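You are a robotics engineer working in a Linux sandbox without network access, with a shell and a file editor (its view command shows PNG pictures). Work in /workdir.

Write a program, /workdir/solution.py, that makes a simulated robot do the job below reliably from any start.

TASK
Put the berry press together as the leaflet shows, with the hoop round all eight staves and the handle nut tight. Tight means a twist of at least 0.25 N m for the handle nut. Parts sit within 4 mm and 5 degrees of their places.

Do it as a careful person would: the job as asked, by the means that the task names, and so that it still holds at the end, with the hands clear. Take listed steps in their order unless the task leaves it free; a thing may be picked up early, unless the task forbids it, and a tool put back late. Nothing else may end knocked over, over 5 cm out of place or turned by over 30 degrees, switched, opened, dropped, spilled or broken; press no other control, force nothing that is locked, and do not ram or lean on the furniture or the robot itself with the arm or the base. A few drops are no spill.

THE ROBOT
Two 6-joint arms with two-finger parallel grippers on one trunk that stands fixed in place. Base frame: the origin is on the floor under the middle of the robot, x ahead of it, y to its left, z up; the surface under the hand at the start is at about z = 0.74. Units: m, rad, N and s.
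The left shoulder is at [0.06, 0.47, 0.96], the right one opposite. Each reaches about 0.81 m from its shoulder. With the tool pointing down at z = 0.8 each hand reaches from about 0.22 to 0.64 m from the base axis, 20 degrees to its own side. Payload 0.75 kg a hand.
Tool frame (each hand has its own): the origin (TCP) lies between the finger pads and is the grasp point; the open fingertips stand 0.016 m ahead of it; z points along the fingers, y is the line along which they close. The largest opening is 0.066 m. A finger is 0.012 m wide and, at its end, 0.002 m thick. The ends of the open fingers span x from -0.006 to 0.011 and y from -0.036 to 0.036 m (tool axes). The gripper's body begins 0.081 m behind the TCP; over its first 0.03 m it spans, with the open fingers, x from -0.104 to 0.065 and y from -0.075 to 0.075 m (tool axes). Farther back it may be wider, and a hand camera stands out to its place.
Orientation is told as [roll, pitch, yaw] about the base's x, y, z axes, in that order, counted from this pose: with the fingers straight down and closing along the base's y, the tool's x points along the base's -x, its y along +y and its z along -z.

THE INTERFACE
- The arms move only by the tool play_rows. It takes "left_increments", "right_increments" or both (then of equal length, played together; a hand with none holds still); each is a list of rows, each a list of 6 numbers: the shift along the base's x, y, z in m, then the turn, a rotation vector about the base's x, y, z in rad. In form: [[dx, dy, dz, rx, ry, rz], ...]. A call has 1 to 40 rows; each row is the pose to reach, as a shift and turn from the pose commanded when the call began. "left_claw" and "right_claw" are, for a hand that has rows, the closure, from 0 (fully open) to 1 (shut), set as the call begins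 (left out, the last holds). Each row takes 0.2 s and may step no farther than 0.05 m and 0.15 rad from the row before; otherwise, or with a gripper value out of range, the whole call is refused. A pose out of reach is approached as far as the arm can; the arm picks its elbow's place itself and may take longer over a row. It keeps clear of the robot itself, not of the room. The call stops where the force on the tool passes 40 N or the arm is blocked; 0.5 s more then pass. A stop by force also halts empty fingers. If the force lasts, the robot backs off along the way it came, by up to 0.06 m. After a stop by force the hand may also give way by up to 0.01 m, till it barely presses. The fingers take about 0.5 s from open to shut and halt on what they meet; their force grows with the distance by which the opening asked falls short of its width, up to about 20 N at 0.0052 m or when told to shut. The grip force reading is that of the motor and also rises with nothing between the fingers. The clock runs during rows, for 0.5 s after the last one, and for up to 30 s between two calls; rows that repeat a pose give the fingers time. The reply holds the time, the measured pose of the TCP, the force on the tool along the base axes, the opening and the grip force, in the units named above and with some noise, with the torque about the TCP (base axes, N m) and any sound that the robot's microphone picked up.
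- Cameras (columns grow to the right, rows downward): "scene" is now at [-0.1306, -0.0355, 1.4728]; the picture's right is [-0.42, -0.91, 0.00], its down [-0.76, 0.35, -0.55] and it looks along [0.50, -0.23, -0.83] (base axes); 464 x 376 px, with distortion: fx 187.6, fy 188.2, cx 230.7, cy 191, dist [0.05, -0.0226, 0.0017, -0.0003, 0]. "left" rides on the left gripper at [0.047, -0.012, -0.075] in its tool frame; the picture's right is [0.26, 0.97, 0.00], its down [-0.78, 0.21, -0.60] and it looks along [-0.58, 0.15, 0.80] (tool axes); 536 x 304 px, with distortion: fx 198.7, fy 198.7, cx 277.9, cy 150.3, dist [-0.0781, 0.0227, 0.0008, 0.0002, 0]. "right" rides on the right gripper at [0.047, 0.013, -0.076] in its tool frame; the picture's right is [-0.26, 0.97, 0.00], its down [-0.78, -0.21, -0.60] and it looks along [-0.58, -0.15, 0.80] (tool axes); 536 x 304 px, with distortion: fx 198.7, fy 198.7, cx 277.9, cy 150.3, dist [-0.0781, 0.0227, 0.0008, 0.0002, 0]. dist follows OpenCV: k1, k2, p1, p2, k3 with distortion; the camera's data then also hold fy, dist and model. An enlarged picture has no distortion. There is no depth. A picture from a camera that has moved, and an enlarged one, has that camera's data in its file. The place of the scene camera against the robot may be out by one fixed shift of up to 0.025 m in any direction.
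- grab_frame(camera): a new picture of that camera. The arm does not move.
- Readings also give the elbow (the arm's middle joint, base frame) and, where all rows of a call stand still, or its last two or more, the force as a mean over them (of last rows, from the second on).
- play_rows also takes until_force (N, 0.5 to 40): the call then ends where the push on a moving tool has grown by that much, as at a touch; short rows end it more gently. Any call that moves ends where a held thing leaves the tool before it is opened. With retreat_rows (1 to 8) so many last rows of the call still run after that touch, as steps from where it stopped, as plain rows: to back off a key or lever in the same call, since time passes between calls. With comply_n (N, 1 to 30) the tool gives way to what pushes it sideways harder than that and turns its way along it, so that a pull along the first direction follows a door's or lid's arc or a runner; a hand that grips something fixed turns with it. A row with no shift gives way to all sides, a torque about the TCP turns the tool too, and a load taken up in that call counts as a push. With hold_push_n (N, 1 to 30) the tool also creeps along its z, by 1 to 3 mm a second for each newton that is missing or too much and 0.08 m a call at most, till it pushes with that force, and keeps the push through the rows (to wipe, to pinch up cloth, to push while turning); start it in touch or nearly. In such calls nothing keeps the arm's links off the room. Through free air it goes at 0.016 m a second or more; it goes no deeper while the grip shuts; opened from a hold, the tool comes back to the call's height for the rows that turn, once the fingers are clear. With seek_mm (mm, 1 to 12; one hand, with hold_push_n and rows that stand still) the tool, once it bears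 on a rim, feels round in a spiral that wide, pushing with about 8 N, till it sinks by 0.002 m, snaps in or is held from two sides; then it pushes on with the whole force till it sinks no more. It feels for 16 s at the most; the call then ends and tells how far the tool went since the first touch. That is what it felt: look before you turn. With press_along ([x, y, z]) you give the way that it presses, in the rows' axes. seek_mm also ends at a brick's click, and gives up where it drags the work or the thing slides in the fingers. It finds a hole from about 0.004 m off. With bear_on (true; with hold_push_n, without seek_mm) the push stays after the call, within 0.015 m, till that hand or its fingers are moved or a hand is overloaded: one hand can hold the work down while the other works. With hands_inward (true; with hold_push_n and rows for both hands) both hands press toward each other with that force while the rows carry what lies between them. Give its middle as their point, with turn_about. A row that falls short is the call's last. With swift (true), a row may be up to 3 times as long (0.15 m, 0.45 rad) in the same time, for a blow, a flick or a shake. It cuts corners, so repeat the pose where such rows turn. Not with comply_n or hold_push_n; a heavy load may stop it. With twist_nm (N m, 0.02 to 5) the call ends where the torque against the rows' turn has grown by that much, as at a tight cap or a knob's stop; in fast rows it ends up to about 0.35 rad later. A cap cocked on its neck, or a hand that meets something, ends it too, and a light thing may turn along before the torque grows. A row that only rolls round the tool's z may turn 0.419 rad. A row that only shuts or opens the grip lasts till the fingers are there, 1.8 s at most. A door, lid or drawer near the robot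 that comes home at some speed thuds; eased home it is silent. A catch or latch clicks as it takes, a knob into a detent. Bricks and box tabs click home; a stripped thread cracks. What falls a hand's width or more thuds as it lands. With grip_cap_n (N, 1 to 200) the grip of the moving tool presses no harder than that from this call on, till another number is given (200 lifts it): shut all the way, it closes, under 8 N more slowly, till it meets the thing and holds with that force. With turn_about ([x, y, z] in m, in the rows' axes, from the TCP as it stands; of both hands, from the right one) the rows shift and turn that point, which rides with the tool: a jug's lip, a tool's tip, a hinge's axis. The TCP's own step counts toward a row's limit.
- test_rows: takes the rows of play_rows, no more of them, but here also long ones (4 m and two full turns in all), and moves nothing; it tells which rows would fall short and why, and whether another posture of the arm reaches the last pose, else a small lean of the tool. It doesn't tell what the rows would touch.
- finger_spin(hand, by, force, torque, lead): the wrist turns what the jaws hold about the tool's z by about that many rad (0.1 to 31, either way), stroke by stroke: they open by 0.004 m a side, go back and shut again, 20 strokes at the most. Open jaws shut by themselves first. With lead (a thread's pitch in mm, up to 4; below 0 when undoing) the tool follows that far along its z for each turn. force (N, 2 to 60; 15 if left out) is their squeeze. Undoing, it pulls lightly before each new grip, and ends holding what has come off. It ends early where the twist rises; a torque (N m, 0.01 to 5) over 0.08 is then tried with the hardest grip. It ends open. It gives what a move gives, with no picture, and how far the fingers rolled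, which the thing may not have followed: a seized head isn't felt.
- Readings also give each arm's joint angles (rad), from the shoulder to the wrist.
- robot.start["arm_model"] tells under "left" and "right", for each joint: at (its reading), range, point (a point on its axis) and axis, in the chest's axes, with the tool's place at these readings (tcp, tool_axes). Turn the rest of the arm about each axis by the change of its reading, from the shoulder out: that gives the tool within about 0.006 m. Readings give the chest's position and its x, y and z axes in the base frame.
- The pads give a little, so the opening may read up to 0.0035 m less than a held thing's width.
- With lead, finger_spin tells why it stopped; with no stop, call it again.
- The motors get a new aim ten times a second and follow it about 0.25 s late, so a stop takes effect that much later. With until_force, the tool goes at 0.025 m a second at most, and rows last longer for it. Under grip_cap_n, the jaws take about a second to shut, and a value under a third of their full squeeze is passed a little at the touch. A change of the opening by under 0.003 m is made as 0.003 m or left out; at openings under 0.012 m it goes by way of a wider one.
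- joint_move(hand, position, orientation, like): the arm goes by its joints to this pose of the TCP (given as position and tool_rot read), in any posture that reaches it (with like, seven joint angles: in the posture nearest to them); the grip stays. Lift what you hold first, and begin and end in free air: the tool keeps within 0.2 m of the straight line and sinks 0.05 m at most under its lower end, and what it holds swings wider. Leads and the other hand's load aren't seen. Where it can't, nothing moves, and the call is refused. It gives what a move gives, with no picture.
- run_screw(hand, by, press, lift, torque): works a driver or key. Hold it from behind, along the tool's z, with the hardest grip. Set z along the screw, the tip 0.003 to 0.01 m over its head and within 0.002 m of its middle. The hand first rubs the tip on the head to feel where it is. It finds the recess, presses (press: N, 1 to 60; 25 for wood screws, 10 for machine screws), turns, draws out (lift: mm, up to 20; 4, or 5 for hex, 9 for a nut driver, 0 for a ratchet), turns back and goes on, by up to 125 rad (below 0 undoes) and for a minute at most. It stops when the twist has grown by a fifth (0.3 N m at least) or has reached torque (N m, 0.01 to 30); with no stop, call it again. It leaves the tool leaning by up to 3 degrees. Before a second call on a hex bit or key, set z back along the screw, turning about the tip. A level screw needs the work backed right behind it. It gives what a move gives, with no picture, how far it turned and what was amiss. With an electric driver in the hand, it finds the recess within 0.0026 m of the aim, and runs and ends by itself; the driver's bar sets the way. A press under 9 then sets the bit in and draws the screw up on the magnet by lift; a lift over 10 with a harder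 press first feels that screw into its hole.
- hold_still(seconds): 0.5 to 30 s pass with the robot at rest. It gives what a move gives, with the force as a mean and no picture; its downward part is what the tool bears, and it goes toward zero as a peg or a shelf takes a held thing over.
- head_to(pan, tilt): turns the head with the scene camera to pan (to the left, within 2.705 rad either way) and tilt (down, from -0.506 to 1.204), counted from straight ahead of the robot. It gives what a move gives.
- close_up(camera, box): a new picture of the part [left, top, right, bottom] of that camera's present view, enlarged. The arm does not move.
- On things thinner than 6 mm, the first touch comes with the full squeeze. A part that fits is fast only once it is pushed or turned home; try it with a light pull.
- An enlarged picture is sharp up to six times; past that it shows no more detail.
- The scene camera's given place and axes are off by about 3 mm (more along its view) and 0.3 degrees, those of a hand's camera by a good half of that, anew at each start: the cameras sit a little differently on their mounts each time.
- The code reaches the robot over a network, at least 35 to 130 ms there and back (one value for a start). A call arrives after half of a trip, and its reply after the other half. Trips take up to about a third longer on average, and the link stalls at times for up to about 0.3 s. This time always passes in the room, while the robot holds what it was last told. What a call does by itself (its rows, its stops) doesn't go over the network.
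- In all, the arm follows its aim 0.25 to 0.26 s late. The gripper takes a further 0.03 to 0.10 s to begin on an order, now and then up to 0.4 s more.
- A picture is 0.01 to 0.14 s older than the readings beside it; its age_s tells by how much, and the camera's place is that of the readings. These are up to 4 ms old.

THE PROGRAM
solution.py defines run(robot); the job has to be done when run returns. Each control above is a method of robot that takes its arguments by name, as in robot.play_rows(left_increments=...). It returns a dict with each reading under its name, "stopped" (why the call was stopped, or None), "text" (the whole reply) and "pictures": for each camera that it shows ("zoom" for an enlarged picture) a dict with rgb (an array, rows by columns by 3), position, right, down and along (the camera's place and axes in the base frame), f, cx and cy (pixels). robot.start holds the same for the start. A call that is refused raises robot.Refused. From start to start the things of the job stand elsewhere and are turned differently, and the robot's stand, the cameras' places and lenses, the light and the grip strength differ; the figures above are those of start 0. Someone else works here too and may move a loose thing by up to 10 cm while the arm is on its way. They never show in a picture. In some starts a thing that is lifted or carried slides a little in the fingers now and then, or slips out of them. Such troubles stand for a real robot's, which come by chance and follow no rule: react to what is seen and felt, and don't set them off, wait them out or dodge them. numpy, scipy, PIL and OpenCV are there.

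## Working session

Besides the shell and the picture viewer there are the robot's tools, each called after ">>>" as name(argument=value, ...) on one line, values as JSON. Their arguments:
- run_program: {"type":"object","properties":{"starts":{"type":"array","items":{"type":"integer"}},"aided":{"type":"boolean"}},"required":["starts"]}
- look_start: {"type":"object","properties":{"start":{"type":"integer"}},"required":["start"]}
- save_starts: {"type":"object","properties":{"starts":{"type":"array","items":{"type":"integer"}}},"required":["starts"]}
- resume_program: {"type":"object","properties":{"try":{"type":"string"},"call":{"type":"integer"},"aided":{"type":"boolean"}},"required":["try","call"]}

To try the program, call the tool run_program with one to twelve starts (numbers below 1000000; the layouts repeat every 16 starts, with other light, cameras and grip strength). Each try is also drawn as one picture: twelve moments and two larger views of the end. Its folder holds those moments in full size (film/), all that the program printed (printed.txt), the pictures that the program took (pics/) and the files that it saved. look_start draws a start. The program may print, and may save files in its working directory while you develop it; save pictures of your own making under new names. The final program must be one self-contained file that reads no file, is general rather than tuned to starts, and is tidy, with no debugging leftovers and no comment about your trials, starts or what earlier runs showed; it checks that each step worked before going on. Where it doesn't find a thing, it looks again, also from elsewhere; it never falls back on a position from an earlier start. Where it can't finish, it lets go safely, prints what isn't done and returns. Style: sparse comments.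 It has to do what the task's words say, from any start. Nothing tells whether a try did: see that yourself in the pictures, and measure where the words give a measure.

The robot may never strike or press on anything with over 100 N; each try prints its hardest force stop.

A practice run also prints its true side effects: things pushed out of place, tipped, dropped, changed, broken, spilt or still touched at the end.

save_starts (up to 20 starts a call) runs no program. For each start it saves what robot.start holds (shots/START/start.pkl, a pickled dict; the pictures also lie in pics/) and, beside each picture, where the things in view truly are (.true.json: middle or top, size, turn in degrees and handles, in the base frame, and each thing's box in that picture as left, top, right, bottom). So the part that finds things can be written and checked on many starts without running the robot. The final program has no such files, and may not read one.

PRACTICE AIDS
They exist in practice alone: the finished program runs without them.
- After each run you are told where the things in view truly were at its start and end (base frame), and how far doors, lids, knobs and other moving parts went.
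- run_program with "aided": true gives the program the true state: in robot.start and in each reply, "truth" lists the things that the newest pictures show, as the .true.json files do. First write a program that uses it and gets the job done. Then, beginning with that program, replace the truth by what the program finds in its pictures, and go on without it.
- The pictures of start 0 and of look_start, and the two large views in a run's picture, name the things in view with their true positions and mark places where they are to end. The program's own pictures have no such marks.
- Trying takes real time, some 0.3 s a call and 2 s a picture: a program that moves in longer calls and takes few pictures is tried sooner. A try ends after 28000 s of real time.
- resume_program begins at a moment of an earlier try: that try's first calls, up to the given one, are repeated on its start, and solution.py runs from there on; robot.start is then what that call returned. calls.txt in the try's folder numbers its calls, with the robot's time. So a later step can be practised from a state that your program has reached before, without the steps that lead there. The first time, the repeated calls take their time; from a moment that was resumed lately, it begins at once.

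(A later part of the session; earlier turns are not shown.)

```bash
cd /workdir; cat src/e_plan.py src/d_arm.py
```

```text
# ---------------------------------------------------------------- grasps and plans

class Grasp:
    """The tool's pose on a part: jaws close along an axis, the fingertips at a point (mm), the tool leaning to one side."""

    def __init__(self, width, axis, tip, side, lean, flip, cost=0.0, skew=0):
        z = -np.cos(lean * DEG) * Z - np.sin(lean * DEG) * side
        R = np.array([np.cross(axis * flip, z), axis * flip, z]).T
        self.T, self.width, self.cost = pose(np.array(tip) * MM - R @ TIP, R), width * MM, cost
        self.skew = skew  # how far askew (degrees) a part may stand for the jaws to square it
        self.loose = min(0.066, self.width + 8 * MM)

    def wide(self, skew=0, spare=16):
        return min(0.066, self.width + (spare + abs(skew) / 2) * MM)

    def fits(self, gap):
        return -4.5 * MM < gap - self.width < 3 * MM

    def closed_on(self, T):
        """Where a part that stood at T, in the tool's frame, lies once the jaws have centred and squared it."""
        pads = T @ self.T
        return pose(pads[:3, 3] * [1, 0, 1], rot(np.cross(pads[:3, 1], Y)) @ pads[:3, :3]) @ inv(self.T)


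def grasps_on_top(width, axis, low, leans, beyond=0.0, at=0 * X, **options):
    """Grasps from above whose lowest fingertip corner lies at a given height."""
    sides = [(lean, np.cross(Z, axis) * (np.sign(lean) or 1), np.sin(abs(lean) * DEG)) for lean in leans]
    return [Grasp(width, axis, at - side * beyond * sine + Z * (low + 5.5 * sine), side, abs(lean), flip, **options)
            for lean, side, sine in sides for flip in (1, -1)[:1 + bool(lean or at.any())]]


def grasps_from_side(width, axis, height, beyond, leans, **options):
    """Grasps that also take the part when it lies."""
    side = np.cross(Z, axis)
    return [Grasp(width, axis, -side * (beyond - 5.5 * abs(np.cos(lean * DEG))) + Z * height, side, lean, flip, **options)
            for lean in leans for flip in (1, -1)]


def bearing(degrees):
    return rot(Z * degrees * DEG) @ X


ROUND, HALF = np.arange(24) * 15 * DEG, np.array([0, np.pi])
LEANS = (0, 9, 14, 18, 24, 30, 35, 40, 46, 54)
GRASPS = {
    STAVE: grasps_on_top(6, X, 84, LEANS[::2] + (54, 60, 68, 76), 7, skew=40) + grasps_on_top(6, X, 85, (60, 64, 68, 72), 1, skew=40, cost=4)
    + grasps_on_top(33, Y, 85, LEANS[::2] + (54, 64, 74), cost=0.7)
    + [grasp for width, axis, beyond in ((37, Y, 3.5), (12, X, 10)) for height, leans in ((68, (50, 62, 76, 90)), (40, (90, 110, 130)))
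       for grasp in grasps_from_side(width, axis, height, beyond, leans, cost=1.0)],
    SLEEVE: grasps_on_top(34, Y, 52, LEANS + (66,)) + grasps_from_side(34, Y, 48, 9, (50, 62, 76, 90, 115), cost=1.5),
    DISC: grasps_on_top(44, Y, 15, LEANS),
    SPACER: grasps_on_top(54, Y, 4, LEANS) + grasps_on_top(54, Y, 8, LEANS[1:], cost=0.7),
    HEAD: grasps_on_top(36, Y, 10.5, LEANS) + grasps_on_top(56, Y, 2.5, LEANS, cost=0.5),
    RING: grasps_on_top(32, Y, 2, LEANS),
    # A finger on a lug's end and one inside hold the hoop level.
    HOOP: grasps_on_top(33.5, X, 7, (0, 14, -14, 28, -28, 42, -42), at=X * 78.75),
    NUT: grasps_on_top(34, Y, 7, LEANS) + [grasp for a in (60, 120) for grasp in grasps_on_top(35, bearing(a), 11, LEANS, cost=1.5)],
}
GRASPS = {kind: [g for g in grasps if kind.shape.distance(apply(g.T, hand_points(g.loose))).min() > MM] for kind, grasps in GRASPS.items()}
SYMMETRY = {STAVE: HALF, HOOP: HALF, NUT: HALF}
BACK = np.array([0, 0.015, 0.035, 0.06])
SPARE = {16: 0.0, 8: 4.0}  # mm by which the jaws open wider than the part, and the cost of it
REGRASP = 4.0


class Site:
    """A pose of a part: on the table in one of its ways of resting, or on the press, where it slides in from a mouth."""

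    def __init__(self, T, rest=None, thing=None, skew=0, mouth=0.0, entry=0.03, cost=0.0):
        self.T, self.rest, self.thing, self.skew = T, rest, thing, skew
        self.mouth, self.entry, self.cost = mouth, entry, cost


class Move:
    def __init__(self, arm, grasp, source, turn, target):
        self.arm, self.grasp, self.source, self.turn, self.target = arm, grasp, source, turn, target


def sites_of(thing):
    skews = (0, 13, -13, 26, -26, 40, -40) if thing.kind is STAVE and thing.rest == 0 else (0,)
    return [Site(thing.T @ spin(Z, skew * DEG), thing.rest, thing, skew, cost=abs(skew) / 13 + bool(skew)) for skew in skews]


def backed(T, distance):
    return T @ pose(np.multiply.outer(-np.asarray(distance), Z))


def reach_cost(arm, T, entry, leeway=0.0):
    """The cost of working at tool poses, as far as the joints and the tool's lean go."""
    q = arm.joints(np.array([T, backed(T, BACK[-1]), pose(np.multiply.outer(entry, Z)) @ T]))
    lean = np.arccos(-T[..., 2, 2].clip(-1, 1)).clip(0, 1.1)
    return np.where(np.abs(q - q[0]).max((0, -1)) < 1.1 + leeway, arm.strain(q, leeway).max(0) + lean ** 2, np.inf)


def room_cost(arm, T, opening, terrain, least=2):
    """The same, as far as the things round about go."""
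    clear = terrain.clearance(arm.body(arm.joints(backed(T[..., None, :, :], BACK)), hand_points(opening))).min(-1)
    return np.where(clear < least, np.inf, 5 * ramp(clear, 12, 2) ** 2)


def room_to_take(arm, T, grasp, skew, terrain):
    """The same for fingers opened wide, and opened only as far as need be."""
    return np.array([room_cost(arm, T, grasp.wide(skew, spare), terrain) + cost for spare, cost in SPARE.items()])


def terrain_at(site, kind, things):
    """What the hand has to keep clear of at a site; at the hoop's seat a fingertip leans a stave aside."""
    return Terrain([t for t in things if t is not site.thing and not (kind is HOOP and site.rest is None and t.kind is STAVE)])


def plan(arms, kind, sources, targets, things, spots=(), later=(), doubts=()):
    """The cheapest chain of moves from a source to a target, by way of at most two spots on the table: its cost and first move.

    With things that will stand there later, the chain has to begin with a move to a spot."""
    sites, choices = [*sources, *targets, *spots], list(itertools.product(arms, GRASPS[kind]))
    turns = spin(Z, SYMMETRY.get(kind, ROUND))
    places, entries = np.array([s.T for s in sites])[:, None] @ turns, np.array([[s.entry] for s in sites])
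    costs = np.full((len(sites), len(choices), len(turns)), np.inf)
    skews, own = np.array([(abs(s.skew), s.cost) for s in sites]).T
    for k, (arm, grasp) in enumerate(choices):
        able = (skews <= grasp.skew) & ((places[:, 0, 2:] @ grasp.T @ np.insert(hand_points(grasp.wide())[::7], 3, 1, 1).T).min((1, 2)) > TABLE)
        costs[able, k] = reach_cost(arm, places[able] @ grasp.T, entries[able], 0.08) + own[able, None] + grasp.cost / 2 + 1.5 * doubts.count((arm, grasp))
    least, checked, terrains = costs.min(2), set(), {}
    a, b = len(sources), len(sources) + len(targets)
    while True:
        onward, trail, chains = least[a:b].min(0), [], []
        for _ in range(3 if spots else 1):
            total = least[:a] + onward
            site, choice = np.unravel_index(total.argmin(), total.shape)
            chain = [(site, choice)]
            for spot_for, choice_at in trail[::-1]:
                site = spot_for[choice]
                chain += [(b + site, choice), (b + site, choice := choice_at[site])]
            chains.append((total.min(), chain + [(a + least[a:b, choice].argmin(), choice)]))
            if spots:
                leaving = least[b:] + onward
                through = least[b:] + leaving.min(1)[:, None] + REGRASP
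                trail.append((through.argmin(0), leaving.argmin(1)))
                onward = through.min(0)
        total, chain = min(chains[bool(later):], key=lambda c: c[0])
        if not np.isfinite(total):
            return total, None
        if checked.issuperset(chain):
            (start, choice), (end, _) = chain[:2]
            return total, Move(*choices[choice], sites[start], turns[costs[start, choice].argmin()], sites[end])
        for site, choice in set(chain) - checked:
            (arm, grasp), key = choices[choice], sites[site].thing or site < b
            if key not in terrains:
                terrains[key] = terrain_at(sites[site], kind, [*things, *later] if site >= a else things)
            able = np.isfinite(costs[site, choice])
            tools, terrain = places[site, able] @ grasp.T, terrains[key]
            costs[site, choice, able] += (room_cost(arm, tools, grasp.loose, terrain) if a <= site < b
                                          else room_to_take(arm, tools, grasp, sites[site].skew, terrain).min(0))
            least[site, choice] = costs[site, choice].min()
            checked.add((site, choice))


def free_spots(kind, rests, things, area, arms):
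    """Poses on the table with room round them, closer together where both arms reach."""
    terrain, edges = Terrain(things), ConvexHull(area).equations
    grid = np.mgrid[0.26:0.66:0.02, -0.8:0.5:0.02, TABLE:TABLE + 1:2].reshape(3, -1).T
    grid = grid[(grid[:, :2] @ edges[:, :2].T + edges[:, 2]).max(1) < -0.015]
    far = np.max([norm(grid - arm.shoulder) for arm in arms], axis=0)
    spots = []
    for index in rests:
        rest, period = kind.rests[index]
        shape, kept = apply(rest, kind.shape.corners) + Z * 2 * MM, np.zeros((1, 3))
        shape = np.vstack([shape, apply(rest, kind.shape.points[::4]) + Z * 2 * MM])
        poses = pose(grid)[:, None] @ spin(Z, np.arange(0, period or 0.1, (30 if index else 20) * DEG))
        clear = np.array([terrain.clearance(apply(T, shape)) for T in poses])
        for k in np.argsort(far - 0.1 * (clear.min(1) >= 28)):
            if clear[k].max() >= 20 and norm(kept - grid[k]).min() > np.clip(0.35 * (far[k] - 0.55), 0.03, 0.1):
                kept = np.vstack([kept, grid[k]])
                spots += [Site(T @ rest, index, cost=ramp(c, 28, 14)) for T, c in zip(poses[k], clear[k]) if c >= 14]
    return spots


# ---------------------------------------------------------------- the arms

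LOW = np.array([-2.2, -1.7, 0.45, -2.9, 0.22, -3.0])
HIGH = np.array([2.2, 1.2, 2.7, 2.9, 2.13, 3.0])
EASE = np.array([0.3, 0.15, 0.6, 1.4, 0.3, 0.4])
PLAY = np.array([5.5, 10.5, 8, 3, 2, 5]) * 1e-3  # how far friction lets each joint trail its aim
DOWN = np.diag([-1.0, 1, -1])
TIP = np.array([3.5, 0, 16]) * MM
DECK_EDGE = np.array([0.174, 0, 0.834])
HAND_CORE = np.array([(0, 0, -190), (0, 0, -145), (0, 42, -95), (0, -42, -95), (28, 0, -90), (-75, 0, -120), (0, 28, -40), (0, -28, -40), (0, 0, 4)]) * MM

GRIPPER = Kind("gripper", Shape([box(29, 79, -115, -77), slab(25, 72, -33, 33, -109, -66), slab(-114, -25, -30, 30, -154, -92),
                                 box(39, 44, -239, -111)], step=0.1))
FOREARM = Kind("forearm", Shape([drum(40, -40, 320)], step=0.1))


def skin(shape, step):
    """Points spread over a shape's surface."""
    points = []
    for corners in shape.pieces:
        for triangle in corners[ConvexHull(corners).simplices]:
            n = int(2 * norm(triangle - np.roll(triangle, 1, 0)).max() / step) + 1
            points.append(np.array([(i, j, n - i - j) for i in range(n + 1) for j in range(n + 1 - i)]) @ triangle / n)
    points = np.vstack([shape.corners] + points)
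    return points[np.unique(np.rint(points / step), axis=0, return_index=True)[1]]


FINGER_SKIN, GRIPPER_SKIN, FOREARM_SKIN = (skin(k.shape, s * MM) for k, s in ((FINGERS[0], 5), (GRIPPER, 13), (FOREARM, 20)))


def hand_points(gap):
    finger = FINGER_SKIN + Y * gap / 2
    return np.vstack([finger, finger * [1, -1, 1], GRIPPER_SKIN])


class Arm:
    """An arm's geometry as its motors read it, and the errors of that reading."""

    def __init__(self, name):
        self.name = name
        self.shoulder = np.array([0.06, 0.47 if name == "left" else -0.47, 0.96])
        self.shift, self.bias = np.zeros(3), np.zeros(6)
        self.park = self.inverse(pose(self.shoulder * [0, 1.06, 0] + [0.29, 0, 1.15], DOWN))

    def links(self, q):
        forearm = pose(self.shoulder) @ spin(Z, q[..., 0]) @ spin(Y, q[..., 1]) @ pose([0.06, 0, 0.3]) @ spin(Y, q[..., 2])
        return forearm, forearm @ pose(Z * 0.3) @ spin(Z, q[..., 3]) @ spin(Y, q[..., 4]) @ spin(Z, q[..., 5]) @ pose(Z * 0.2)

    def forward(self, q):
        return self.links(q)[1]

    def inverse(self, T):
        x, y, z = np.moveaxis(T[..., :3, 3] - 0.2 * T[..., :3, 2] - self.shoulder, -1, 0)
        pan, out, upper = np.arctan2(y, x), np.hypot(x, y), np.hypot(0.06, 0.3)
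        reach = np.hypot(out, z)
        lean = np.arctan2(out, z) - np.arccos(((upper ** 2 + reach ** 2 - 0.09) / (2 * upper * reach)).clip(-1, 1))
        lift, fore = lean - np.arctan2(0.06, 0.3), np.arctan2(out - upper * np.sin(lean), z - upper * np.cos(lean))
        M = (spin(Y, -fore) @ spin(Z, -pan) @ T)[..., :3, :3]
        return np.stack([pan, lift, wrap(fore - lift), np.arctan2(M[..., 1, 2], M[..., 0, 2]), np.arccos(M[..., 2, 2].clip(-1, 1)),
                         np.arctan2(M[..., 2, 1], -M[..., 2, 0])], -1)

    def strain(self, q, leeway=0.0):
        """How awkward postures are; infinite out of reach or too near the robot's own deck."""
        out = 0.06 * np.cos(q[..., 1]) + 0.3 * (np.sin(q[..., 1]) + np.sin(q[..., 1] + q[..., 2]))
        room = np.concatenate([np.minimum(q - LOW, HIGH - q) / EASE, (out[..., None] - 0.16) / 0.08, np.ones_like(q[..., :1])], -1)
        able = (room > -leeway).all(-1)
        over = (apply(self.forward(q[able]), HAND_CORE) - DECK_EDGE)[..., ::2]
        room[able, -1:] = (norm(over.clip(0)).min(-1, keepdims=True) - 0.048) / 0.018
        return np.where((room > -leeway).all(-1), (1 - room).clip(0) ** 2 @ [3, 3, 7, 3, 4, 3, 3, 3], np.inf)

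    def tool_at(self, q):
        return pose(self.shift) @ self.forward(q + self.bias)

    def joints(self, T):
        return self.inverse(pose(-self.shift) @ T) - self.bias

    def body(self, q, carried):
        """Points on the forearm and the given ones, which ride on the tool."""
        forearm, tool = (pose(self.shift) @ T for T in self.links(q + self.bias))
        return np.concatenate([apply(forearm, FOREARM_SKIN), apply(tool, carried)], -2)


class Terrain:
    """The table as a height map, grown by a series of margins (mm)."""

    CORNER = np.array([0.05, -1.05, TABLE])
    MARGINS = np.array([0, 1, 2, 3, 5, 7, 10, 14, 20, 28])

    def __init__(self, things):
        height = np.full((900, 1800), -99, np.int16)
        pieces = [(apply(t.T, p) - self.CORNER) / MM for t in things for p in t.kind.shape.pieces]
        for piece in sorted(pieces, key=lambda p: p[:, 2].max()):
            cv2.fillConvexPoly(height, cv2.convexHull(np.rint(piece[:, 1::-1]).astype(np.int32)), round(piece[:, 2].max()))
        levels = []
        for margin in range(self.MARGINS[-1] + 1):
            if margin in self.MARGINS:
                levels.append(height)
            height = cv2.dilate(height, cv2.getStructuringElement(cv2.MORPH_RECT if margin % 2 else cv2.MORPH_CROSS, (3, 3)))
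        self.levels = np.stack(levels, -1)

    def clearance(self, points):
        """For each set of points, its distance (mm) from the things; none if it touches the table."""
        p = ((points - self.CORNER) / MM).reshape(-1, 3)
        i, j = np.rint(p[:, :2]).astype(int).clip(0, [899, 1799]).T
        near = p[:, 2] < self.levels[i, j, -1] + self.MARGINS[-1]
        clear = np.where(p[:, 2] < 1, 0.0, self.MARGINS[-1])
        above = p[near, 2:] - self.levels[i[near], j[near]]
        clear[near] = np.minimum(clear[near], np.maximum(above, np.r_[0, self.MARGINS[:-1]]).min(1))
        return clear.reshape(points.shape[:-1]).min(-1)


def route(arm, start, goal, carried, terrain):
    """Postures, one for each row, that lead over the things and slow down near them."""

    def lookouts(q):
        T = arm.tool_at(q)
        inward = unit((arm.shoulder - T[:3, 3]) * [1, 1, 0])
        found = arm.joints(pose([Z * up + inward * back for up in (0.03, 0.07, 0.11, 0.16) for back in (0, up / 2)]) @ T)
        return [q] + list(found[np.isfinite(arm.strain(found)) & (np.abs(found - q).max(1) < 1.2)])

    def leg(a, b):
        key = a.tobytes() + b.tobytes()
        if key not in legs:
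            qs = np.linspace(a, b, int(np.abs((b - a) * [0.6, 0.6, 0.5, 0.25, 0.25, 0.12]).sum() / 0.025) + 2)
            T, points = arm.tool_at(qs), arm.body(qs, carried)
            clear, low = terrain.clearance(points), points[..., 2].min(1) - TABLE
            clear = np.minimum(clear[1:], clear[:-1])
            step = offset(T[1:], T[:-1])
            rows = np.maximum(norm(step[:, :3]) / 0.04, norm(step[:, 3:]) / 0.125) * (1 + 3 * ramp(clear, 26, 4))
            risk = 12 * ramp(clear, 10, 0) ** 2 * rows + 500 * norm(step[:, :2]) * ramp(low[1:], 0.125, 0.07)
            blocked = (clear < 1) & (norm(T[1:, :3, 3] - first) > 0.04)
            legs[key] = qs[1:], rows, (rows + risk).sum() + (np.inf if blocked.any() else 0)
        return legs[key]

    legs, first, best, least = {}, arm.tool_at(start)[:3, 3], None, np.inf
    ends = sorted(((leg(start, a)[2] + leg(b, goal)[2], i, j, a, b) for i, a in enumerate(lookouts(start))
                   for j, b in enumerate(lookouts(goal))), key=lambda end: end[:3])
    for middle in ([], [arm.park]):
        for cost, _, _, a, b in ends:
            stops = [a, *middle, b]
            if cost + np.abs(np.diff(stops, axis=0)).max(1).sum() * 7 < least:
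                cost += sum(leg(p, q)[2] for p, q in itertools.pairwise(stops))
                if cost < least:
                    best, least = [start, *stops, goal], cost
    if best is None:
        raise Trouble("no free way for the arm")
    parts = [leg(p, q) for p, q in itertools.pairwise(best)]
    qs, clock = np.vstack([start] + [p[0] for p in parts]), np.r_[0, np.cumsum(np.concatenate([p[1] for p in parts]))]
    ticks = np.linspace(0, clock[-1], int(clock[-1]) + 2)[1:]
    return np.array([np.interp(ticks, clock, joint) for joint in qs.T]).T
```

```bash
cd /workdir; cat src/b_see.py src/c_find.py; cat dev/zdev.py
```

```text
# ---------------------------------------------------------------- seeing

def ramp(v, low, high):
    return np.clip((v - low) / (high - low), 0, 1)


# Memberships from brightness l and log(R/G), log(G/B), each counted from the table's own.
COLOURS = {
    "wood": lambda l, a, b: ramp(b + 0.3 * (l - 0.55).clip(0) * (b > 0), 0.06, 0.13) * ramp(a, 0.48, 0.38),
    "walnut": lambda l, a, b: ramp(a, 0.1, 0.17) * ramp(a, 0.5, 0.4) * ramp(b, -0.03, 0.03) * ramp(b, 0.24, 0.18) * ramp(l, 0.45, 0.2),
    "brass": lambda l, a, b: ramp(b - 0.6 * a - 0.12 * l.clip(-1, 0.4), 0.13, 0.22),
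    "red": lambda l, a, b: ramp(a, 0.25, 0.42) * ramp(b, 0.12, 0.04),
    "iron": lambda l, a, b: ramp(-a - b, 0.11, 0.2) * ramp(l, 0.45, 0.15) * ramp(b - a, 0.09, 0.04),
    "green": lambda l, a, b: ramp(b - a, 0.03, 0.08) * ramp(a, -0.1, -0.16),
    "white": lambda l, a, b: ramp(l, 0.25, 0.4) * ramp(a + b, -0.1, -0.16),
    "table": lambda l, a, b: ramp(np.hypot(a, b), 0.16, 0.1) * ramp(l, 0.65, 0.5),
}


class View:
    """An undistorted picture, the pose it was taken from and the things known to be in the way."""

    def __init__(self, rgb, T, f, centre, blockers=(), tint=None):
        self.T, self.f, self.centre, self.blockers = T, f, np.array(centre, float), list(blockers)
        self.size = np.array(rgb.shape[1::-1])
        self.rgb = cv2.GaussianBlur(rgb.astype(np.float32), (0, 0), 0.7) + 6
        soft = np.array(cv2.split(cv2.GaussianBlur(self.rgb - 6, (0, 0), 0.9)))
        r, g, b = np.log(soft + 4) + 0.55 * (soft / 255) ** 5  # undoes the camera's flattening of highlights
        self.features = np.array([(r + g + b) / 3, r - g, g - b])
        self.tint = self.table_tint(tint)
        self.features -= self.tint[:, None, None]
        self.maps = {}

    @property
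    def eye(self):
        return self.T[:3, 3]

    def table_tint(self, known):
        grid = np.stack(np.meshgrid(*(np.arange(2, n, 5) for n in self.size)), -1).reshape(-1, 2)
        spots = self.on_plane(grid, TABLE)
        grid = grid[(np.abs(spots[:, :2] - [0.48, -0.22]) < [0.26, 0.62]).all(1) & (self.mask(self.blockers)[grid[:, 1], grid[:, 0]] == 0)]
        found = self.features[:, grid[:, 1], grid[:, 0]].T
        tint = np.array([4.5, 0.16, 0.22]) if known is None else known
        for width in (0.2, 0.14, 0.1, 0.07) if known is None else (0.08, 0.06):
            near = norm(found[:, 1:] - tint[1:]) < width
            if near.sum() > 150:
                tint = np.median(found[near], axis=0)
        return tint.astype(np.float32)

    def colour(self, name):
        if name not in self.maps:
            self.maps[name] = COLOURS[name](*self.features).astype(np.float32)
        return self.maps[name]

    def project(self, points):
        local = (points - self.eye) @ self.T[:3, :3]
        return local[..., :2] / local[..., 2:].clip(0.003) * self.f + self.centre

    def on_plane(self, pixels, z):
        rays = np.c_[(pixels - self.centre) / self.f, np.ones(len(pixels))] @ self.T[:3, :3].T
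        return self.eye + rays * ((z - self.eye[2]) / rays[:, 2:].clip(None, -1e-3))

    def scale(self, points):
        return self.f / ((points - self.eye) @ self.T[:3, 2]).clip(0.003)

    def holds(self, pixels, margin=3):
        return ((pixels > margin) & (pixels < self.size - 1 - margin)).all(-1)

    def at(self, image, pixels, outside=0):
        u = np.rint(pixels.clip(0, self.size - 1)).astype(int)
        return np.where(self.holds(pixels, 0), image[u[..., 1], u[..., 0]], outside)

    def mask(self, things, grow=0):
        mask = np.zeros(self.size[::-1], np.uint8)
        for thing in things:
            for piece in thing.kind.shape.pieces:
                u = self.project(apply(thing.T, piece)).clip(-8000, 8000)
                cv2.fillConvexPoly(mask, cv2.convexHull((u * 8).astype(np.int32)), 1, shift=3)
        return cv2.dilate(mask, np.ones((2 * grow + 1,) * 2, np.uint8))

    def unhidden(self, points, others, grow=1.5 * MM):
        free = self.holds(self.project(points))
        for other in others:
            rays, to = unit(points - self.eye), other.centre - self.eye
            test = free & (norm(np.cross(rays, to)) < other.kind.shape.radius + grow)
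            if test.any():
                back = inv(other.T)
                ends = apply(back, points[test] - rays[test] * 2 * grow)
                free[test] = ~other.kind.shape.hides(apply(back, self.eye)[0], ends, grow)
        return free


def match_edges(view, thing, reach, others):
    """For each visible model edge point, the likeliest picture edge along its normal."""
    R = thing.T[:3, :3]
    points, out, outline, face = thing.kind.shape.edges(apply(inv(thing.T), view.eye)[0])
    points, out, top = apply(thing.T, points), out @ R.T, face @ R[2] > 0.7
    keep = view.unhidden(points, others + view.blockers)
    if keep.sum() < 4:
        return None
    points, out, outline, top = points[keep], out[keep], outline[keep], top[keep]
    u, scale = view.project(points), view.scale(points)
    normal = unit(view.project(points + out * 1e-4) - u)
    sigma = (reach * scale).clip(1.2)
    step = np.clip(np.median(sigma) / 7, 0.5, 3)
    span, side = max(1, round(1.1 / step)), max(1, round(2.6 / step))
    n = int(2.3 * min(sigma.max(), 2 * np.median(sigma)) / step) + side + span
    s = np.arange(-n, n + 1) * step
    line = (u[:, None] + normal[:, None] * s[:, None]).astype(np.float32)

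    def across(image, k):
        values = cv2.remap(image, line, None, cv2.INTER_LINEAR, borderMode=cv2.BORDER_REPLICATE)
        return np.roll(values, k, 1), np.roll(values, -k, 1)

    inner, outer = across(view.rgb, span)
    change = 2 * (outer - inner) / (outer + inner)
    light = change.mean(2)
    strength = np.sqrt(light ** 2 + 6 * ((change - light[..., None]) ** 2).sum(2))
    before, after = np.roll(strength, 1, 1), np.roll(strength, -1, 1)
    peak = (strength > before) & (strength >= after) & (np.abs(s) < (n - side - 0.5) * step)
    fitting = np.where(top[:, None], np.where(light < 0, 0.9, 0.2), 0.6)
    if thing.kind.colour:
        inner, outer = across(view.colour(thing.kind.colour), side)
        fitting = np.where(outline[:, None], 0.12 + 0.88 * inner * (1 - 0.6 * outer), fitting)
    merit = peak * ramp(strength, 0.03, 0.3) * fitting
    best = (merit * np.exp(-0.5 * (s / sigma[:, None]) ** 2)).argmax(1)
    pick = np.arange(len(u)), best
    curve = (before + after - 2 * strength)[pick].clip(None, -1e-6)
    shift = s[best] + step * (0.5 * (before - after)[pick] / curve).clip(-0.5, 0.5)
    plane = unit(np.cross(np.c_[u + normal * shift[:, None] - view.centre, np.full(len(u), view.f)],
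                          np.c_[-normal[:, 1], normal[:, 0], 0 * shift])) @ view.T[:3, :3].T
    noise = np.hypot(0.25 * MM, 0.5 / scale)
    return points, plane, dot(plane, view.eye - points), merit[pick], noise, outline


def prior(shift, turn, frame=np.eye(4), pivot=np.zeros(3)):
    """Information on a motion about a pivot, from spreads (mm, degrees) in a frame's axes."""
    A = np.kron(np.eye(2), frame[:3, :3].T)
    A[:3, 3:] = A[:3, :3] @ skew(pivot - frame[:3, 3])
    return A.T @ np.diag(np.r_[np.broadcast_to(shift, 3) * MM, np.broadcast_to(turn, 3) * DEG] ** -2.0) @ A


class Fit:
    """Moves things as one body, about the first one's centre, until their edges meet those in the views."""

    def __init__(self, views, things, belief, reaches, others=()):
        self.pivot, self.x = things[0].centre, np.zeros(6)
        self.info, self.support, self.seen = np.zeros((6, 6)), 0.0, 0
        for reach in np.array(reaches) * MM:
            moved = [Thing(t.kind, self.motion @ t.T) for t in things]
            found = [match_edges(view, t, reach, [m for m in moved if m is not t] + list(others)) for view in views for t in moved]
            found = [f for f in found if f]
            if not found:
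                return
            points, plane, gap, merit, noise, outline = (np.concatenate(c) for c in zip(*found))
            J = np.c_[plane, np.cross(points - self.pivot - self.x[:3], plane)]
            tolerance, dx = np.hypot(reach / 2.5, noise), np.zeros(6)
            for _ in range(4):
                weight = merit / (1 + ((gap - J @ dx) / tolerance) ** 2) / tolerance ** 2 / 4
                self.info = (J.T * weight) @ J
                dx = np.linalg.solve(self.info + belief, J.T @ (weight * gap) - belief @ self.x)
            self.x = self.x + dx
        good = ramp(merit, 0.1, 0.4) * ramp(np.abs(gap - J @ dx) / noise, 3.2, 1.6)
        share = np.where(outline, 1, 0.4)
        self.support, self.seen = good @ share / share.sum(), len(good)

    @property
    def motion(self):
        return pose(self.pivot + self.x[:3], rot(self.x[3:])) @ pose(-self.pivot)


ZONE = np.array([[0.18, -0.98], [0.84, 0.6]])
ON_TABLE = prior([8, 8, 1.5], [0.3, 0.3, 15])


def in_zone(points):
    return ((points[..., :2] > ZONE[0]) & (points[..., :2] < ZONE[1])).all(-1)


def mosaic(pictures):
    """Joins enlarged pictures from one place into a single one: rgb, focal length, centre."""
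    f = max(p["f"] for p in pictures)
    frames = np.array([(np.array([[0, 0], p["rgb"].shape[1::-1]]) - [p["cx"], p["cy"]]) * f / p["f"] for p in pictures])
    centre = -frames[:, 0].min(0)
    rgb = np.zeros((*(frames[:, 1].max(0) + centre).astype(int)[::-1], 3), np.uint8)
    for p, frame in zip(pictures, frames):
        move = np.c_[np.eye(2) * f / p["f"], frame[0] + centre]
        tile = cv2.warpAffine(np.ascontiguousarray(p["rgb"]), move, rgb.shape[1::-1], flags=cv2.INTER_CUBIC)
        shown = cv2.erode(tile.max(2), np.ones((7, 7))) > 0
        both = shown & (rgb[..., 1] > 30)
        gain = np.median(rgb[both, 1] / (tile[both, 1] + 0.1)) if both.any() else 1
        rgb[shown] = (tile[shown] * gain).clip(0, 255)
    return rgb, f, centre


def blobs(view, found, least, height=0.02):
    """Pixel lists of the patches that are at least so large (m2), largest first."""
    n, labels, stats, middles = cv2.connectedComponentsWithStats(found.astype(np.uint8))
    spots = view.on_plane(middles, TABLE + height)
    area = stats[:, 4] / view.scale(spots) ** 2
    order = [k for k in np.argsort(-area) if k and area[k] > least and in_zone(spots[k])]
    return [cv2.findNonZero((labels == k).astype(np.uint8)).reshape(-1, 2) for k in order]


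def laid(kind, T, rest):
    """The thing resting on the table that comes nearest to a pose."""
    R = T[:3, :3] @ kind.rests[rest][0][:3, :3].T
    middle = apply(T, kind.shape.centre)[0]
    return Thing(kind, pose(np.r_[middle[:2], TABLE], rot(Z * np.arctan2(R[1, 0] - R[0, 1], R[0, 0] + R[1, 1]))) @ kind.rests[rest][0], rest)


def settle(view, thing, others, reaches=(3, 2, 1.3, 0.8), belief=ON_TABLE):
    """Refits a thing that rests on the table and scores how well the picture bears it out."""
    fit = Fit([view], [thing], belief, reaches, others=others)
    T = fit.motion @ thing.T
    new = Thing(thing.kind, T, thing.rest)
    points, out, outline, _ = thing.kind.shape.edges(apply(inv(T), view.eye)[0])
    inside = apply(T, (points - out * 2.2 * MM)[outline])
    shown = view.unhidden(apply(T, points[outline]), others + view.blockers)
    if shown.sum() >= 8:
        new.score = fit.support * view.at(view.colour(thing.kind.colour), view.project(inside[shown])).mean() ** 0.5
    new.shown = shown.mean()
    flat = laid(thing.kind, T, thing.rest)
    new.T, new.rise = flat.T, (new.centre - flat.centre)[2]
    return new


def guesses(view, kind, pixels, unknown):
    """Resting poses of a kind that would cover a patch of its colour."""
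    colour = view.colour(kind.colour)
    inner, outer = np.where(unknown, 0.6, colour), np.where(unknown, 0.3, colour)
    hull = np.zeros(colour.shape, np.uint8)
    cv2.fillConvexPoly(hull, cv2.convexHull(pixels), 1)
    cell = 3 * MM if kind.shape.radius < 0.1 else 5 * MM
    pixels = cv2.findNonZero(hull).reshape(-1, 2)
    pixels = pixels[::max(1, len(pixels) // 20000)]
    for index, (rest, period) in enumerate(kind.rests):
        spots = view.on_plane(pixels, TABLE + apply(rest, kind.shape.centre)[0, 2])[:, :2]
        spots = np.unique(np.rint(spots[in_zone(spots)] / cell) @ [1, 1j])
        if not 0 < len(spots) < 20000:
            continue
        spots = np.c_[spots.real * cell, spots.imag * cell, np.full(len(spots), TABLE)]
        middle, ranked = spots.mean(0), []
        for yaw in np.arange(0, period or 0.1, (7.5 if kind.shape.radius > 0.08 else 15) * DEG):
            T = spin(Z, yaw) @ rest
            points, out, outline, _ = kind.shape.edges(apply(inv(T), view.eye - middle)[0])
            pick = np.flatnonzero(outline)[::max(1, outline.sum() // 36)]
            points, out = apply(T, points[pick]), out[pick] @ T[:3, :3].T

            def cover(image, where, depth, stride=1):
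                return view.at(image, view.project(where[:, None] + (points - out * depth * MM)[::stride]), 0.45).mean(1)

            near = spots[np.argsort(-cover(inner, spots, 3, 4) + 0.4 * cover(outer, spots, -4, 4))[:40]]
            score = (cover(inner, near, 1.5) + cover(inner, near, 4.5)) / 2 - 0.5 * cover(outer, near, -2.5)
            ranked.append(Thing(kind, pose(near[score.argmax()]) @ T, index, score.max()))
        ranked.sort(key=lambda t: -t.score)
        chosen = []
        for t in ranked:
            if len(chosen) < 3 and t.score > max(0.45, ranked[0].score - 0.12):
                if all(norm(offset(t.T, c.T) * [1, 1, 1, 0.03, 0.03, 0.03]) > 0.013 for c in chosen):
                    chosen.append(t)
        yield from chosen


def overlap(a, b):
    if norm(a.centre - b.centre) > a.kind.shape.radius + b.kind.shape.radius:
        return False
    depth = -min(b.distance(apply(a.T, a.kind.shape.points)).min(), a.distance(apply(b.T, b.kind.shape.points)).min())
    return depth > (12 if RACK in (a.kind, b.kind) else 4) * MM


def discover(view, kinds, known):
    """Explains the coloured patches that the known things leave over; doubtful ones anew, once what hides them is found."""
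    found = []
    for name in ("wood", "walnut", "red", "brass", "green", "iron", "wood", "walnut"):
        found, spent = [t for t in found if t.kind.colour != name or t.score > 0.8], np.zeros(view.size[::-1], bool)
        solid = cv2.morphologyEx((view.colour(name) > 0.5).astype(np.uint8), cv2.MORPH_OPEN, np.ones((3, 3))) > 0
        for _ in range(24 * any(k.colour == name for k in kinds)):
            others = known + found
            unknown = view.mask(others + view.blockers, 2) > 0
            patches = blobs(view, solid & ~unknown & ~spent, 2.2e-4)
            if not patches:
                break
            fresh = solid & ~unknown
            best, merit = None, 0
            for kind in (k for k in kinds if k.colour == name):
                for guess in guesses(view, kind, patches[0], unknown):
                    thing = settle(view, guess, others)
                    if thing.score > max(0.45, merit - 0.25) and thing.shown > 0.25 and not any(overlap(thing, o) for o in others):
                        mask = view.mask([thing]) > 0
                        new = (mask & fresh).sum() / max(1, mask.sum())
                        worth = thing.score + 0.25 * new - 0.1 * (thing.rest > 0)
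                        if new > 0.2 and worth > merit:
                            best, merit = thing, worth
            if best:
                found.append(best)
            else:
                spent[patches[0][:, 1], patches[0][:, 0]] = True
    found = [settle(view, t, [o for o in known + found if o is not t], (2, 1.3, 0.8)) for t in found]
    return [t for t in found if t.score > 0.55 or t.kind is RACK]


def press_at(T):
    return [Thing(BASE, T), Thing(SCREW, T)]


def find_base(view):
    """The base's pose as this view has it, height and tilt included."""
    for pixels in blobs(view, cv2.morphologyEx((view.colour("red") > 0.5).astype(np.uint8), cv2.MORPH_OPEN, np.ones((3, 3))), 8e-3, 0.05):
        spots = view.on_plane(cv2.convexHull(pixels).reshape(-1, 2), TABLE + 0.043)[:, :2]
        moments = cv2.moments((spots / MM).astype(np.float32))
        tries = []
        for yaw in np.arange(0, 360, 20) * DEG:
            T = pose([moments["m10"] / moments["m00"] * MM, moments["m01"] / moments["m00"] * MM, TABLE], rot(Z * yaw))
            fit = Fit([view], press_at(T), prior([20, 20, 10], [0.3, 0.3, 15]), (9, 6, 4, 2.5, 1.5, 1, 0.7))
            tries.append((fit.seen * (fit.support - 0.3), fit.support, fit.motion @ T))
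        _, support, T = max(tries, key=lambda t: t[0])
        if support > 0.4:
            return T


def find_leaflet(view, base):
    """The space that the leaflet's stand may take up: all that its white hides of the table."""
    grid = np.mgrid[0.3:0.86:0.004, base[1, 3] - 0.5:base[1, 3] + 0.45:0.004].transpose(1, 2, 0)
    white = view.at(view.colour("white") * (view.mask(press_at(base), 3) == 0), view.project(np.dstack([grid, np.full(grid.shape[:2], TABLE)])))
    white = ndimage.binary_opening(ndimage.binary_closing(white > 0.5, np.ones((3, 3))), np.ones((3, 3)))
    labels, n = ndimage.label(white)
    sizes = np.bincount(labels.ravel())[1:]
    if n and sizes.max() > 150:
        flat = grid[labels == sizes.argmax() + 1]
        flat = flat[ConvexHull(flat).vertices] / MM
        prism = np.vstack([np.c_[flat, np.full(len(flat), z)] for z in (0, 300)])
        return Thing(Kind("leaflet", Shape([prism], step=0.05)), pose(Z * TABLE))


# ================================================================ DEV LAYER
import pickle, time, traceback, base64, zlib, io
np.set_printoptions(precision=1, suppress=True, linewidth=200)
LOG = open("log.txt", "w", buffering=1)
CAP = [3300]; NCALL = [0]; CLOCK = [0.0]; T0 = time.time(); VIEWS = []; LOADS = []; TRUTH = [None]
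def say(*a): print("%6.1f #%d" % (CLOCK[0], NCALL[0]), *a, file=LOG)
class Tap:
    def __init__(s, robot): s._r = robot; s.start = robot.start; s.Refused = robot.Refused; TRUTH[0] = robot.start.get("truth")
    def __getattr__(s, name):
        f = getattr(s._r, name)
        def call(**k):
            NCALL[0] += 1
            if time.time() - T0 > CAP[0]: raise TimeoutError("dev cap")
            r = f(**k); CLOCK[0] = r.get("clock", CLOCK[0])
            if r.get("truth"): TRUTH[0] = r["truth"]
            extra = [l for l in r.get("text", "").split("\n") if l and not l.startswith(("left_", "right_", "chest", "head", "clock", "left joints", "right joints", "stops so far")) and "changed by as much" not in l]
            if name not in ("close_up", "grab_frame") and extra: say("   !", name, " / ".join(extra)[:260])
            return r
        return call
def draw(view, things, k=1):
    im = cv2.resize(np.clip(view.rgb - 6, 0, 255).astype(np.uint8)[..., ::-1], None, fx=k, fy=k, interpolation=cv2.INTER_CUBIC)
    for t in things:
        P, o, ol, _ = t.kind.shape.edges(apply(inv(t.T), view.eye)[0]); P = apply(t.T, P)
        v = view.unhidden(P, [x for x in things if x is not t] + view.blockers)
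        for u, l in zip((view.project(P[v]) + .5) * k - .5, ol[v]): cv2.circle(im, tuple(int(a) for a in np.round(u * 16)), 12, (0, 255, 0) if l else (255, 120, 0), -1, shift=4)
    return im
def shot(tag, view, things):
    im = draw(view, things); cv2.putText(im, "%d %s" % (NCALL[0], tag), (4, 14), 0, .5, (0, 255, 255), 1)
    cv2.imwrite("v%04d_%s.jpg" % (NCALL[0], tag.split()[0]), im, [1, 88])
def wrap_method(cls, name):
    def deco(g):
        f = getattr(cls, name); setattr(cls, name, lambda *a, **k: g(f, *a, **k))
    return deco
def tilt(T): return np.degrees(np.arccos(min(1, -T[2, 2])))
TWISTING = [False]; LASTVIEW = [None]; LASTFIT = [None]
@wrap_method(Hand, "look")
def _(f, s, *a, **k):
    T = s.tool; v = LASTVIEW[0] = f(s, *a, **k)
    if norm(offset(s.tool, T)[:3]) > .3 * MM: say("     creep", offset(s.tool, T)[:3] / MM)
    VIEWS.append(dict(call=NCALL[0], hand=s.name, T=v.T, f=v.f, centre=v.centre, tool=s.tool, gap=s.gap, tint=s.tint, held=s.held and (s.held.kind.name, s.held.T), things=[(t.kind.name, t.T, t.rest) for t in JOB[0].things if t.kind.name != "leaflet"]))
    return v
@wrap_method(Fit, "__init__")
def _(f, s, *a, **k): f(s, *a, **k); LASTFIT[0] = s
@wrap_method(Hand, "play")
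def _(f, s, path, opening=None, **k):
    r = f(s, path, opening, **k); e = offset(s.tool @ pose(TIP), s.tool_at(path[-1]) @ pose(TIP))
    say("     play", s.name[0], len(path), " ".join(n[0] + ("" if v is True else str(v)) for n, v in k.items()), "err", e[:3] / MM, e[3:] / DEG, "q %.2f %.2f" % (s.q[2], s.q[4]), "F", np.array(s.reply[s.name + "_contact_force"]), "M %.2f" % s.reply[s.name + "_torque"][2] if TWISTING[0] else "", "gap %.1f" % (s.gap / MM), "STOP" if r else "")
    return r
@wrap_method(Calibration, "add")
def _(f, s, hand, view, fit, base):
    x = offset(fit.motion @ base, s.surveyed); f(s, hand, view, fit, base)
    say("  cal", hand.name, "sup %.2f" % fit.support, x[:3] / MM, x[3:] / DEG, "bias", hand.bias / DEG, "shift", hand.shift / MM, "mount", offset(hand.mount, hand.given_mount)[:3] / MM)
@wrap_method(Job, "refit")
def _(f, s, view, thing, reaches):
    T = thing.T; r = f(s, view, thing, reaches); x = offset(r.T, T)
    if r.shown > .05: say("  refit", thing.kind.name, thing.centre / MM, "score %.2f shown %.2f" % (r.score, r.shown), x[:2] / MM, "rise %.1f yaw %.1f" % (r.rise / MM, x[5] / DEG))
    if thing is TARGET[0]: shot("refit %.2f" % r.score, view, [Thing(r.kind, raised(r.T, r.rise))])
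    return r
@wrap_method(Job, "see_load")
def _(f, s, hand, *views):
    T = hand.held.T; sup = f(s, hand, *views)
    x = offset(hand.held.T, T); shot("load %.2f" % sup, LASTVIEW[0], [hand.load])
    for v in views: shot("loadscene", v, [hand.load])
    LOADS.append(dict(call=NCALL[0], hand=VIEWS[-1], before=T, after=hand.held.T, sup=sup, truth=TRUTH[0], shift=SHIFT[0], scene=[dict(T=v.T, f=v.f, centre=v.centre, tint=s.head.tint, blockers=[(t.kind.name, t.T) for t in v.blockers]) for v in views]))
    say("  load sup %.2f seen %d" % (sup, LASTFIT[0].seen), x[:3] / MM, x[3:] / DEG, truth_of(hand.load)); return sup
@wrap_method(Job, "sight_press")
def _(f, s, view, others=()):
    M = f(s, view, others); fit = LASTFIT[0]; say("  press%s sup %.2f seen %d" % ("" if view is LASTVIEW[0] else "(scene)", fit.support, fit.seen), fit.x[:3] / MM, fit.x[3:] / DEG)
    shot("press %.2f" % fit.support, view, [Thing(t.kind, M @ t.T) for t in s.press + s.placed] + list(others)); LASTSCENE[0] = view; return M
@wrap_method(Hand, "lower")
def _(f, hand, aim, *a, **k):
    r = f(hand, aim, *a, **k); say("  lower", hand.miss(aim, hand.held.T[:3, 3]) / MM); return r
LASTSCENE = [None]
def true_of(name): return [(t["centre"], t.get("yaw"), t.get("tilt")) for t in TRUTH[0] or [] if name in t["name"]]
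@wrap_method(Job, "find_nut")
def _(f, s):
    try: T, gap = f(s)
    finally: say("NUT sup %.2f" % s.nut_support, true_of("nut"))
    say("  gap %.2f yaw %.0f" % (gap / MM, heading(T) / DEG)); shot("nut", LASTSCENE[0], s.placed[-1:]); return T, gap
@wrap_method(Job, "crank")
def _(f, s, nut, angle): say("CRANK %.0f" % (angle / DEG)); return f(s, nut, angle)
@wrap_method(Job, "twist")
def _(f, s, nut): say("TWIST"); TWISTING[0] = True; r = f(s, nut); say("  tight", r); return r
@wrap_method(Trouble, "__init__")
def _(f, s, *a): f(s, *a); say("TROUBLE", *a)
@wrap_method(Job, "advance")
def _(f, s):
    n = len(s.placed); checkpoint("advance"); f(s)
    if len(s.placed) > n and TRUTH[0]: say("  placed", s.placed[-1].kind.name, truth_of(s.placed[-1]))
    if len(s.placed) > n and s.placed[-1].kind is HOOP:
        s.park(*s.hands); v = s.scene_of_press(); say("HOOP", truth_of(s.placed[-1]), true_of("hoop"), [t[2] for t in true_of("stave")])
@wrap_method(Job, "free_hands")
def _(f, s): say("FREE", [(h.held and h.held.kind.name, round(h.gap / MM, 1)) for h in s.hands]); f(s)
@wrap_method(Job, "search")
def _(f, s):
    m = [k.name for k in PARTS if sum(t.kind is k for t in s.things) < k.count]
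    if m: say("SEARCH", m)
    f(s)
@wrap_method(Hand, "feel")
def _(f, s, T, point, *a, **k):
    r = f(s, T, point, *a, **k); say("  feel left %.1f" % (r / MM), s.miss(T, point) / MM); return r
TARGET = [None]; JOB = [None]; SHIFT = [None]
def truth_of(thing):
    if not TRUTH[0]: return ""
    c = [np.array(t["centre"]) for t in TRUTH[0] if "centre" in t]
    if SHIFT[0] is None: SHIFT[0] = np.median([min((t.centre - x for t in JOB[0].loose), key=norm) for x in c], 0)
    return "truth %s" % (min((thing.centre - SHIFT[0] - x for x in c), key=norm) / MM)
@wrap_method(Job, "pick")
def _(f, s, m):
    TARGET[0] = m.source.thing
    say("PICK", m.source.thing.kind.name, m.arm.name, "at", m.source.thing.centre / MM, "rest", m.source.thing.rest, "w %.0f tilt %.0f skew %d cost %.1f" % (m.grasp.width / MM, tilt(m.source.T @ m.turn @ m.grasp.T), m.source.skew, getattr(m, "cost", -1)), "to", m.target.T[:3, 3] / MM, m.target.rest, "real %.0f" % (time.time() - T0))
    return f(s, m)
@wrap_method(Job, "note")
def _(f, s, found):
    f(s, found)
    for t in found: say("  found", t.kind.name, t.centre / MM, "rest", t.rest, "score %.2f" % t.score)
@wrap_method(Head, "overview")
def _(f, s, *a):
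    v = f(s, *a); cv2.imwrite("v%04d_overview.jpg" % NCALL[0], np.clip(v.rgb - 6, 0, 255).astype(np.uint8)[..., ::-1]); return v
@wrap_method(Job, "__init__")
def _(f, s, robot): JOB[0] = s; f(s, robot)
@wrap_method(Job, "get_bearings")
def _(f, s): f(s); truth_of(s.press[0]); say("BASE", s.press[0].T[:3, 3] / MM, heading(s.press[0].T) / DEG, "true shift", SHIFT[0] is not None and SHIFT[0] / MM)
NAMED = {k.name: k for k in PARTS + (RACK, PEG, BASE, SCREW, ELBOW_ROOM)}
NAMED.update({"g%s%d" % (k.name, i): g for k, gs in GRASPS.items() for i, g in enumerate(gs)})
class Pk(pickle.Pickler):
    def persistent_id(s, o):
        if isinstance(o, Tap): return "robot"
        if isinstance(o, Kind) and o.name in NAMED: return o.name
        if isinstance(o, np.ndarray) and o.ndim == 3 and o.dtype == np.uint8: return "img%d,%d" % o.shape[:2]
        if isinstance(o, type) and o.__name__ in globals() and o.__module__ == __name__: return "cls" + o.__name__
def checkpoint(tag):
    with open("ck%04d.pkl" % NCALL[0], "wb") as f: Pk(f).dump((JOB[0], NCALL[0], SHIFT[0]))
def restore(robot, data):
    class Un(pickle.Unpickler):
        def persistent_load(s, k):
            if k == "robot": return robot
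            if k.startswith("img"): return np.zeros((*map(int, k[3:].split(",")), 3), np.uint8)
            return globals()[k[3:]] if k.startswith("cls") else NAMED[k]
    JOB[0], NCALL[0], SHIFT[0] = Un(io.BytesIO(zlib.decompress(base64.b64decode(data)))).load()
    robot.start = dict(robot.start, pictures={"scene": JOB[0].head.lens, **{h.name: h.lens for h in JOB[0].hands}})
    return JOB[0]
def guarded(body):
    def run(robot):
        try: body(Tap(robot))
        except Exception as e: say(traceback.format_exc()); print("EXC", repr(e)[:200])
        for h in JOB[0].hands if JOB[0] else []: say("last", h.name, h.q / DEG)
        say("END real %.0f" % (time.time() - T0)); pickle.dump(VIEWS, open("views.pkl", "wb")); pickle.dump(LOADS, open("loads.pkl", "wb"))
    return run
```

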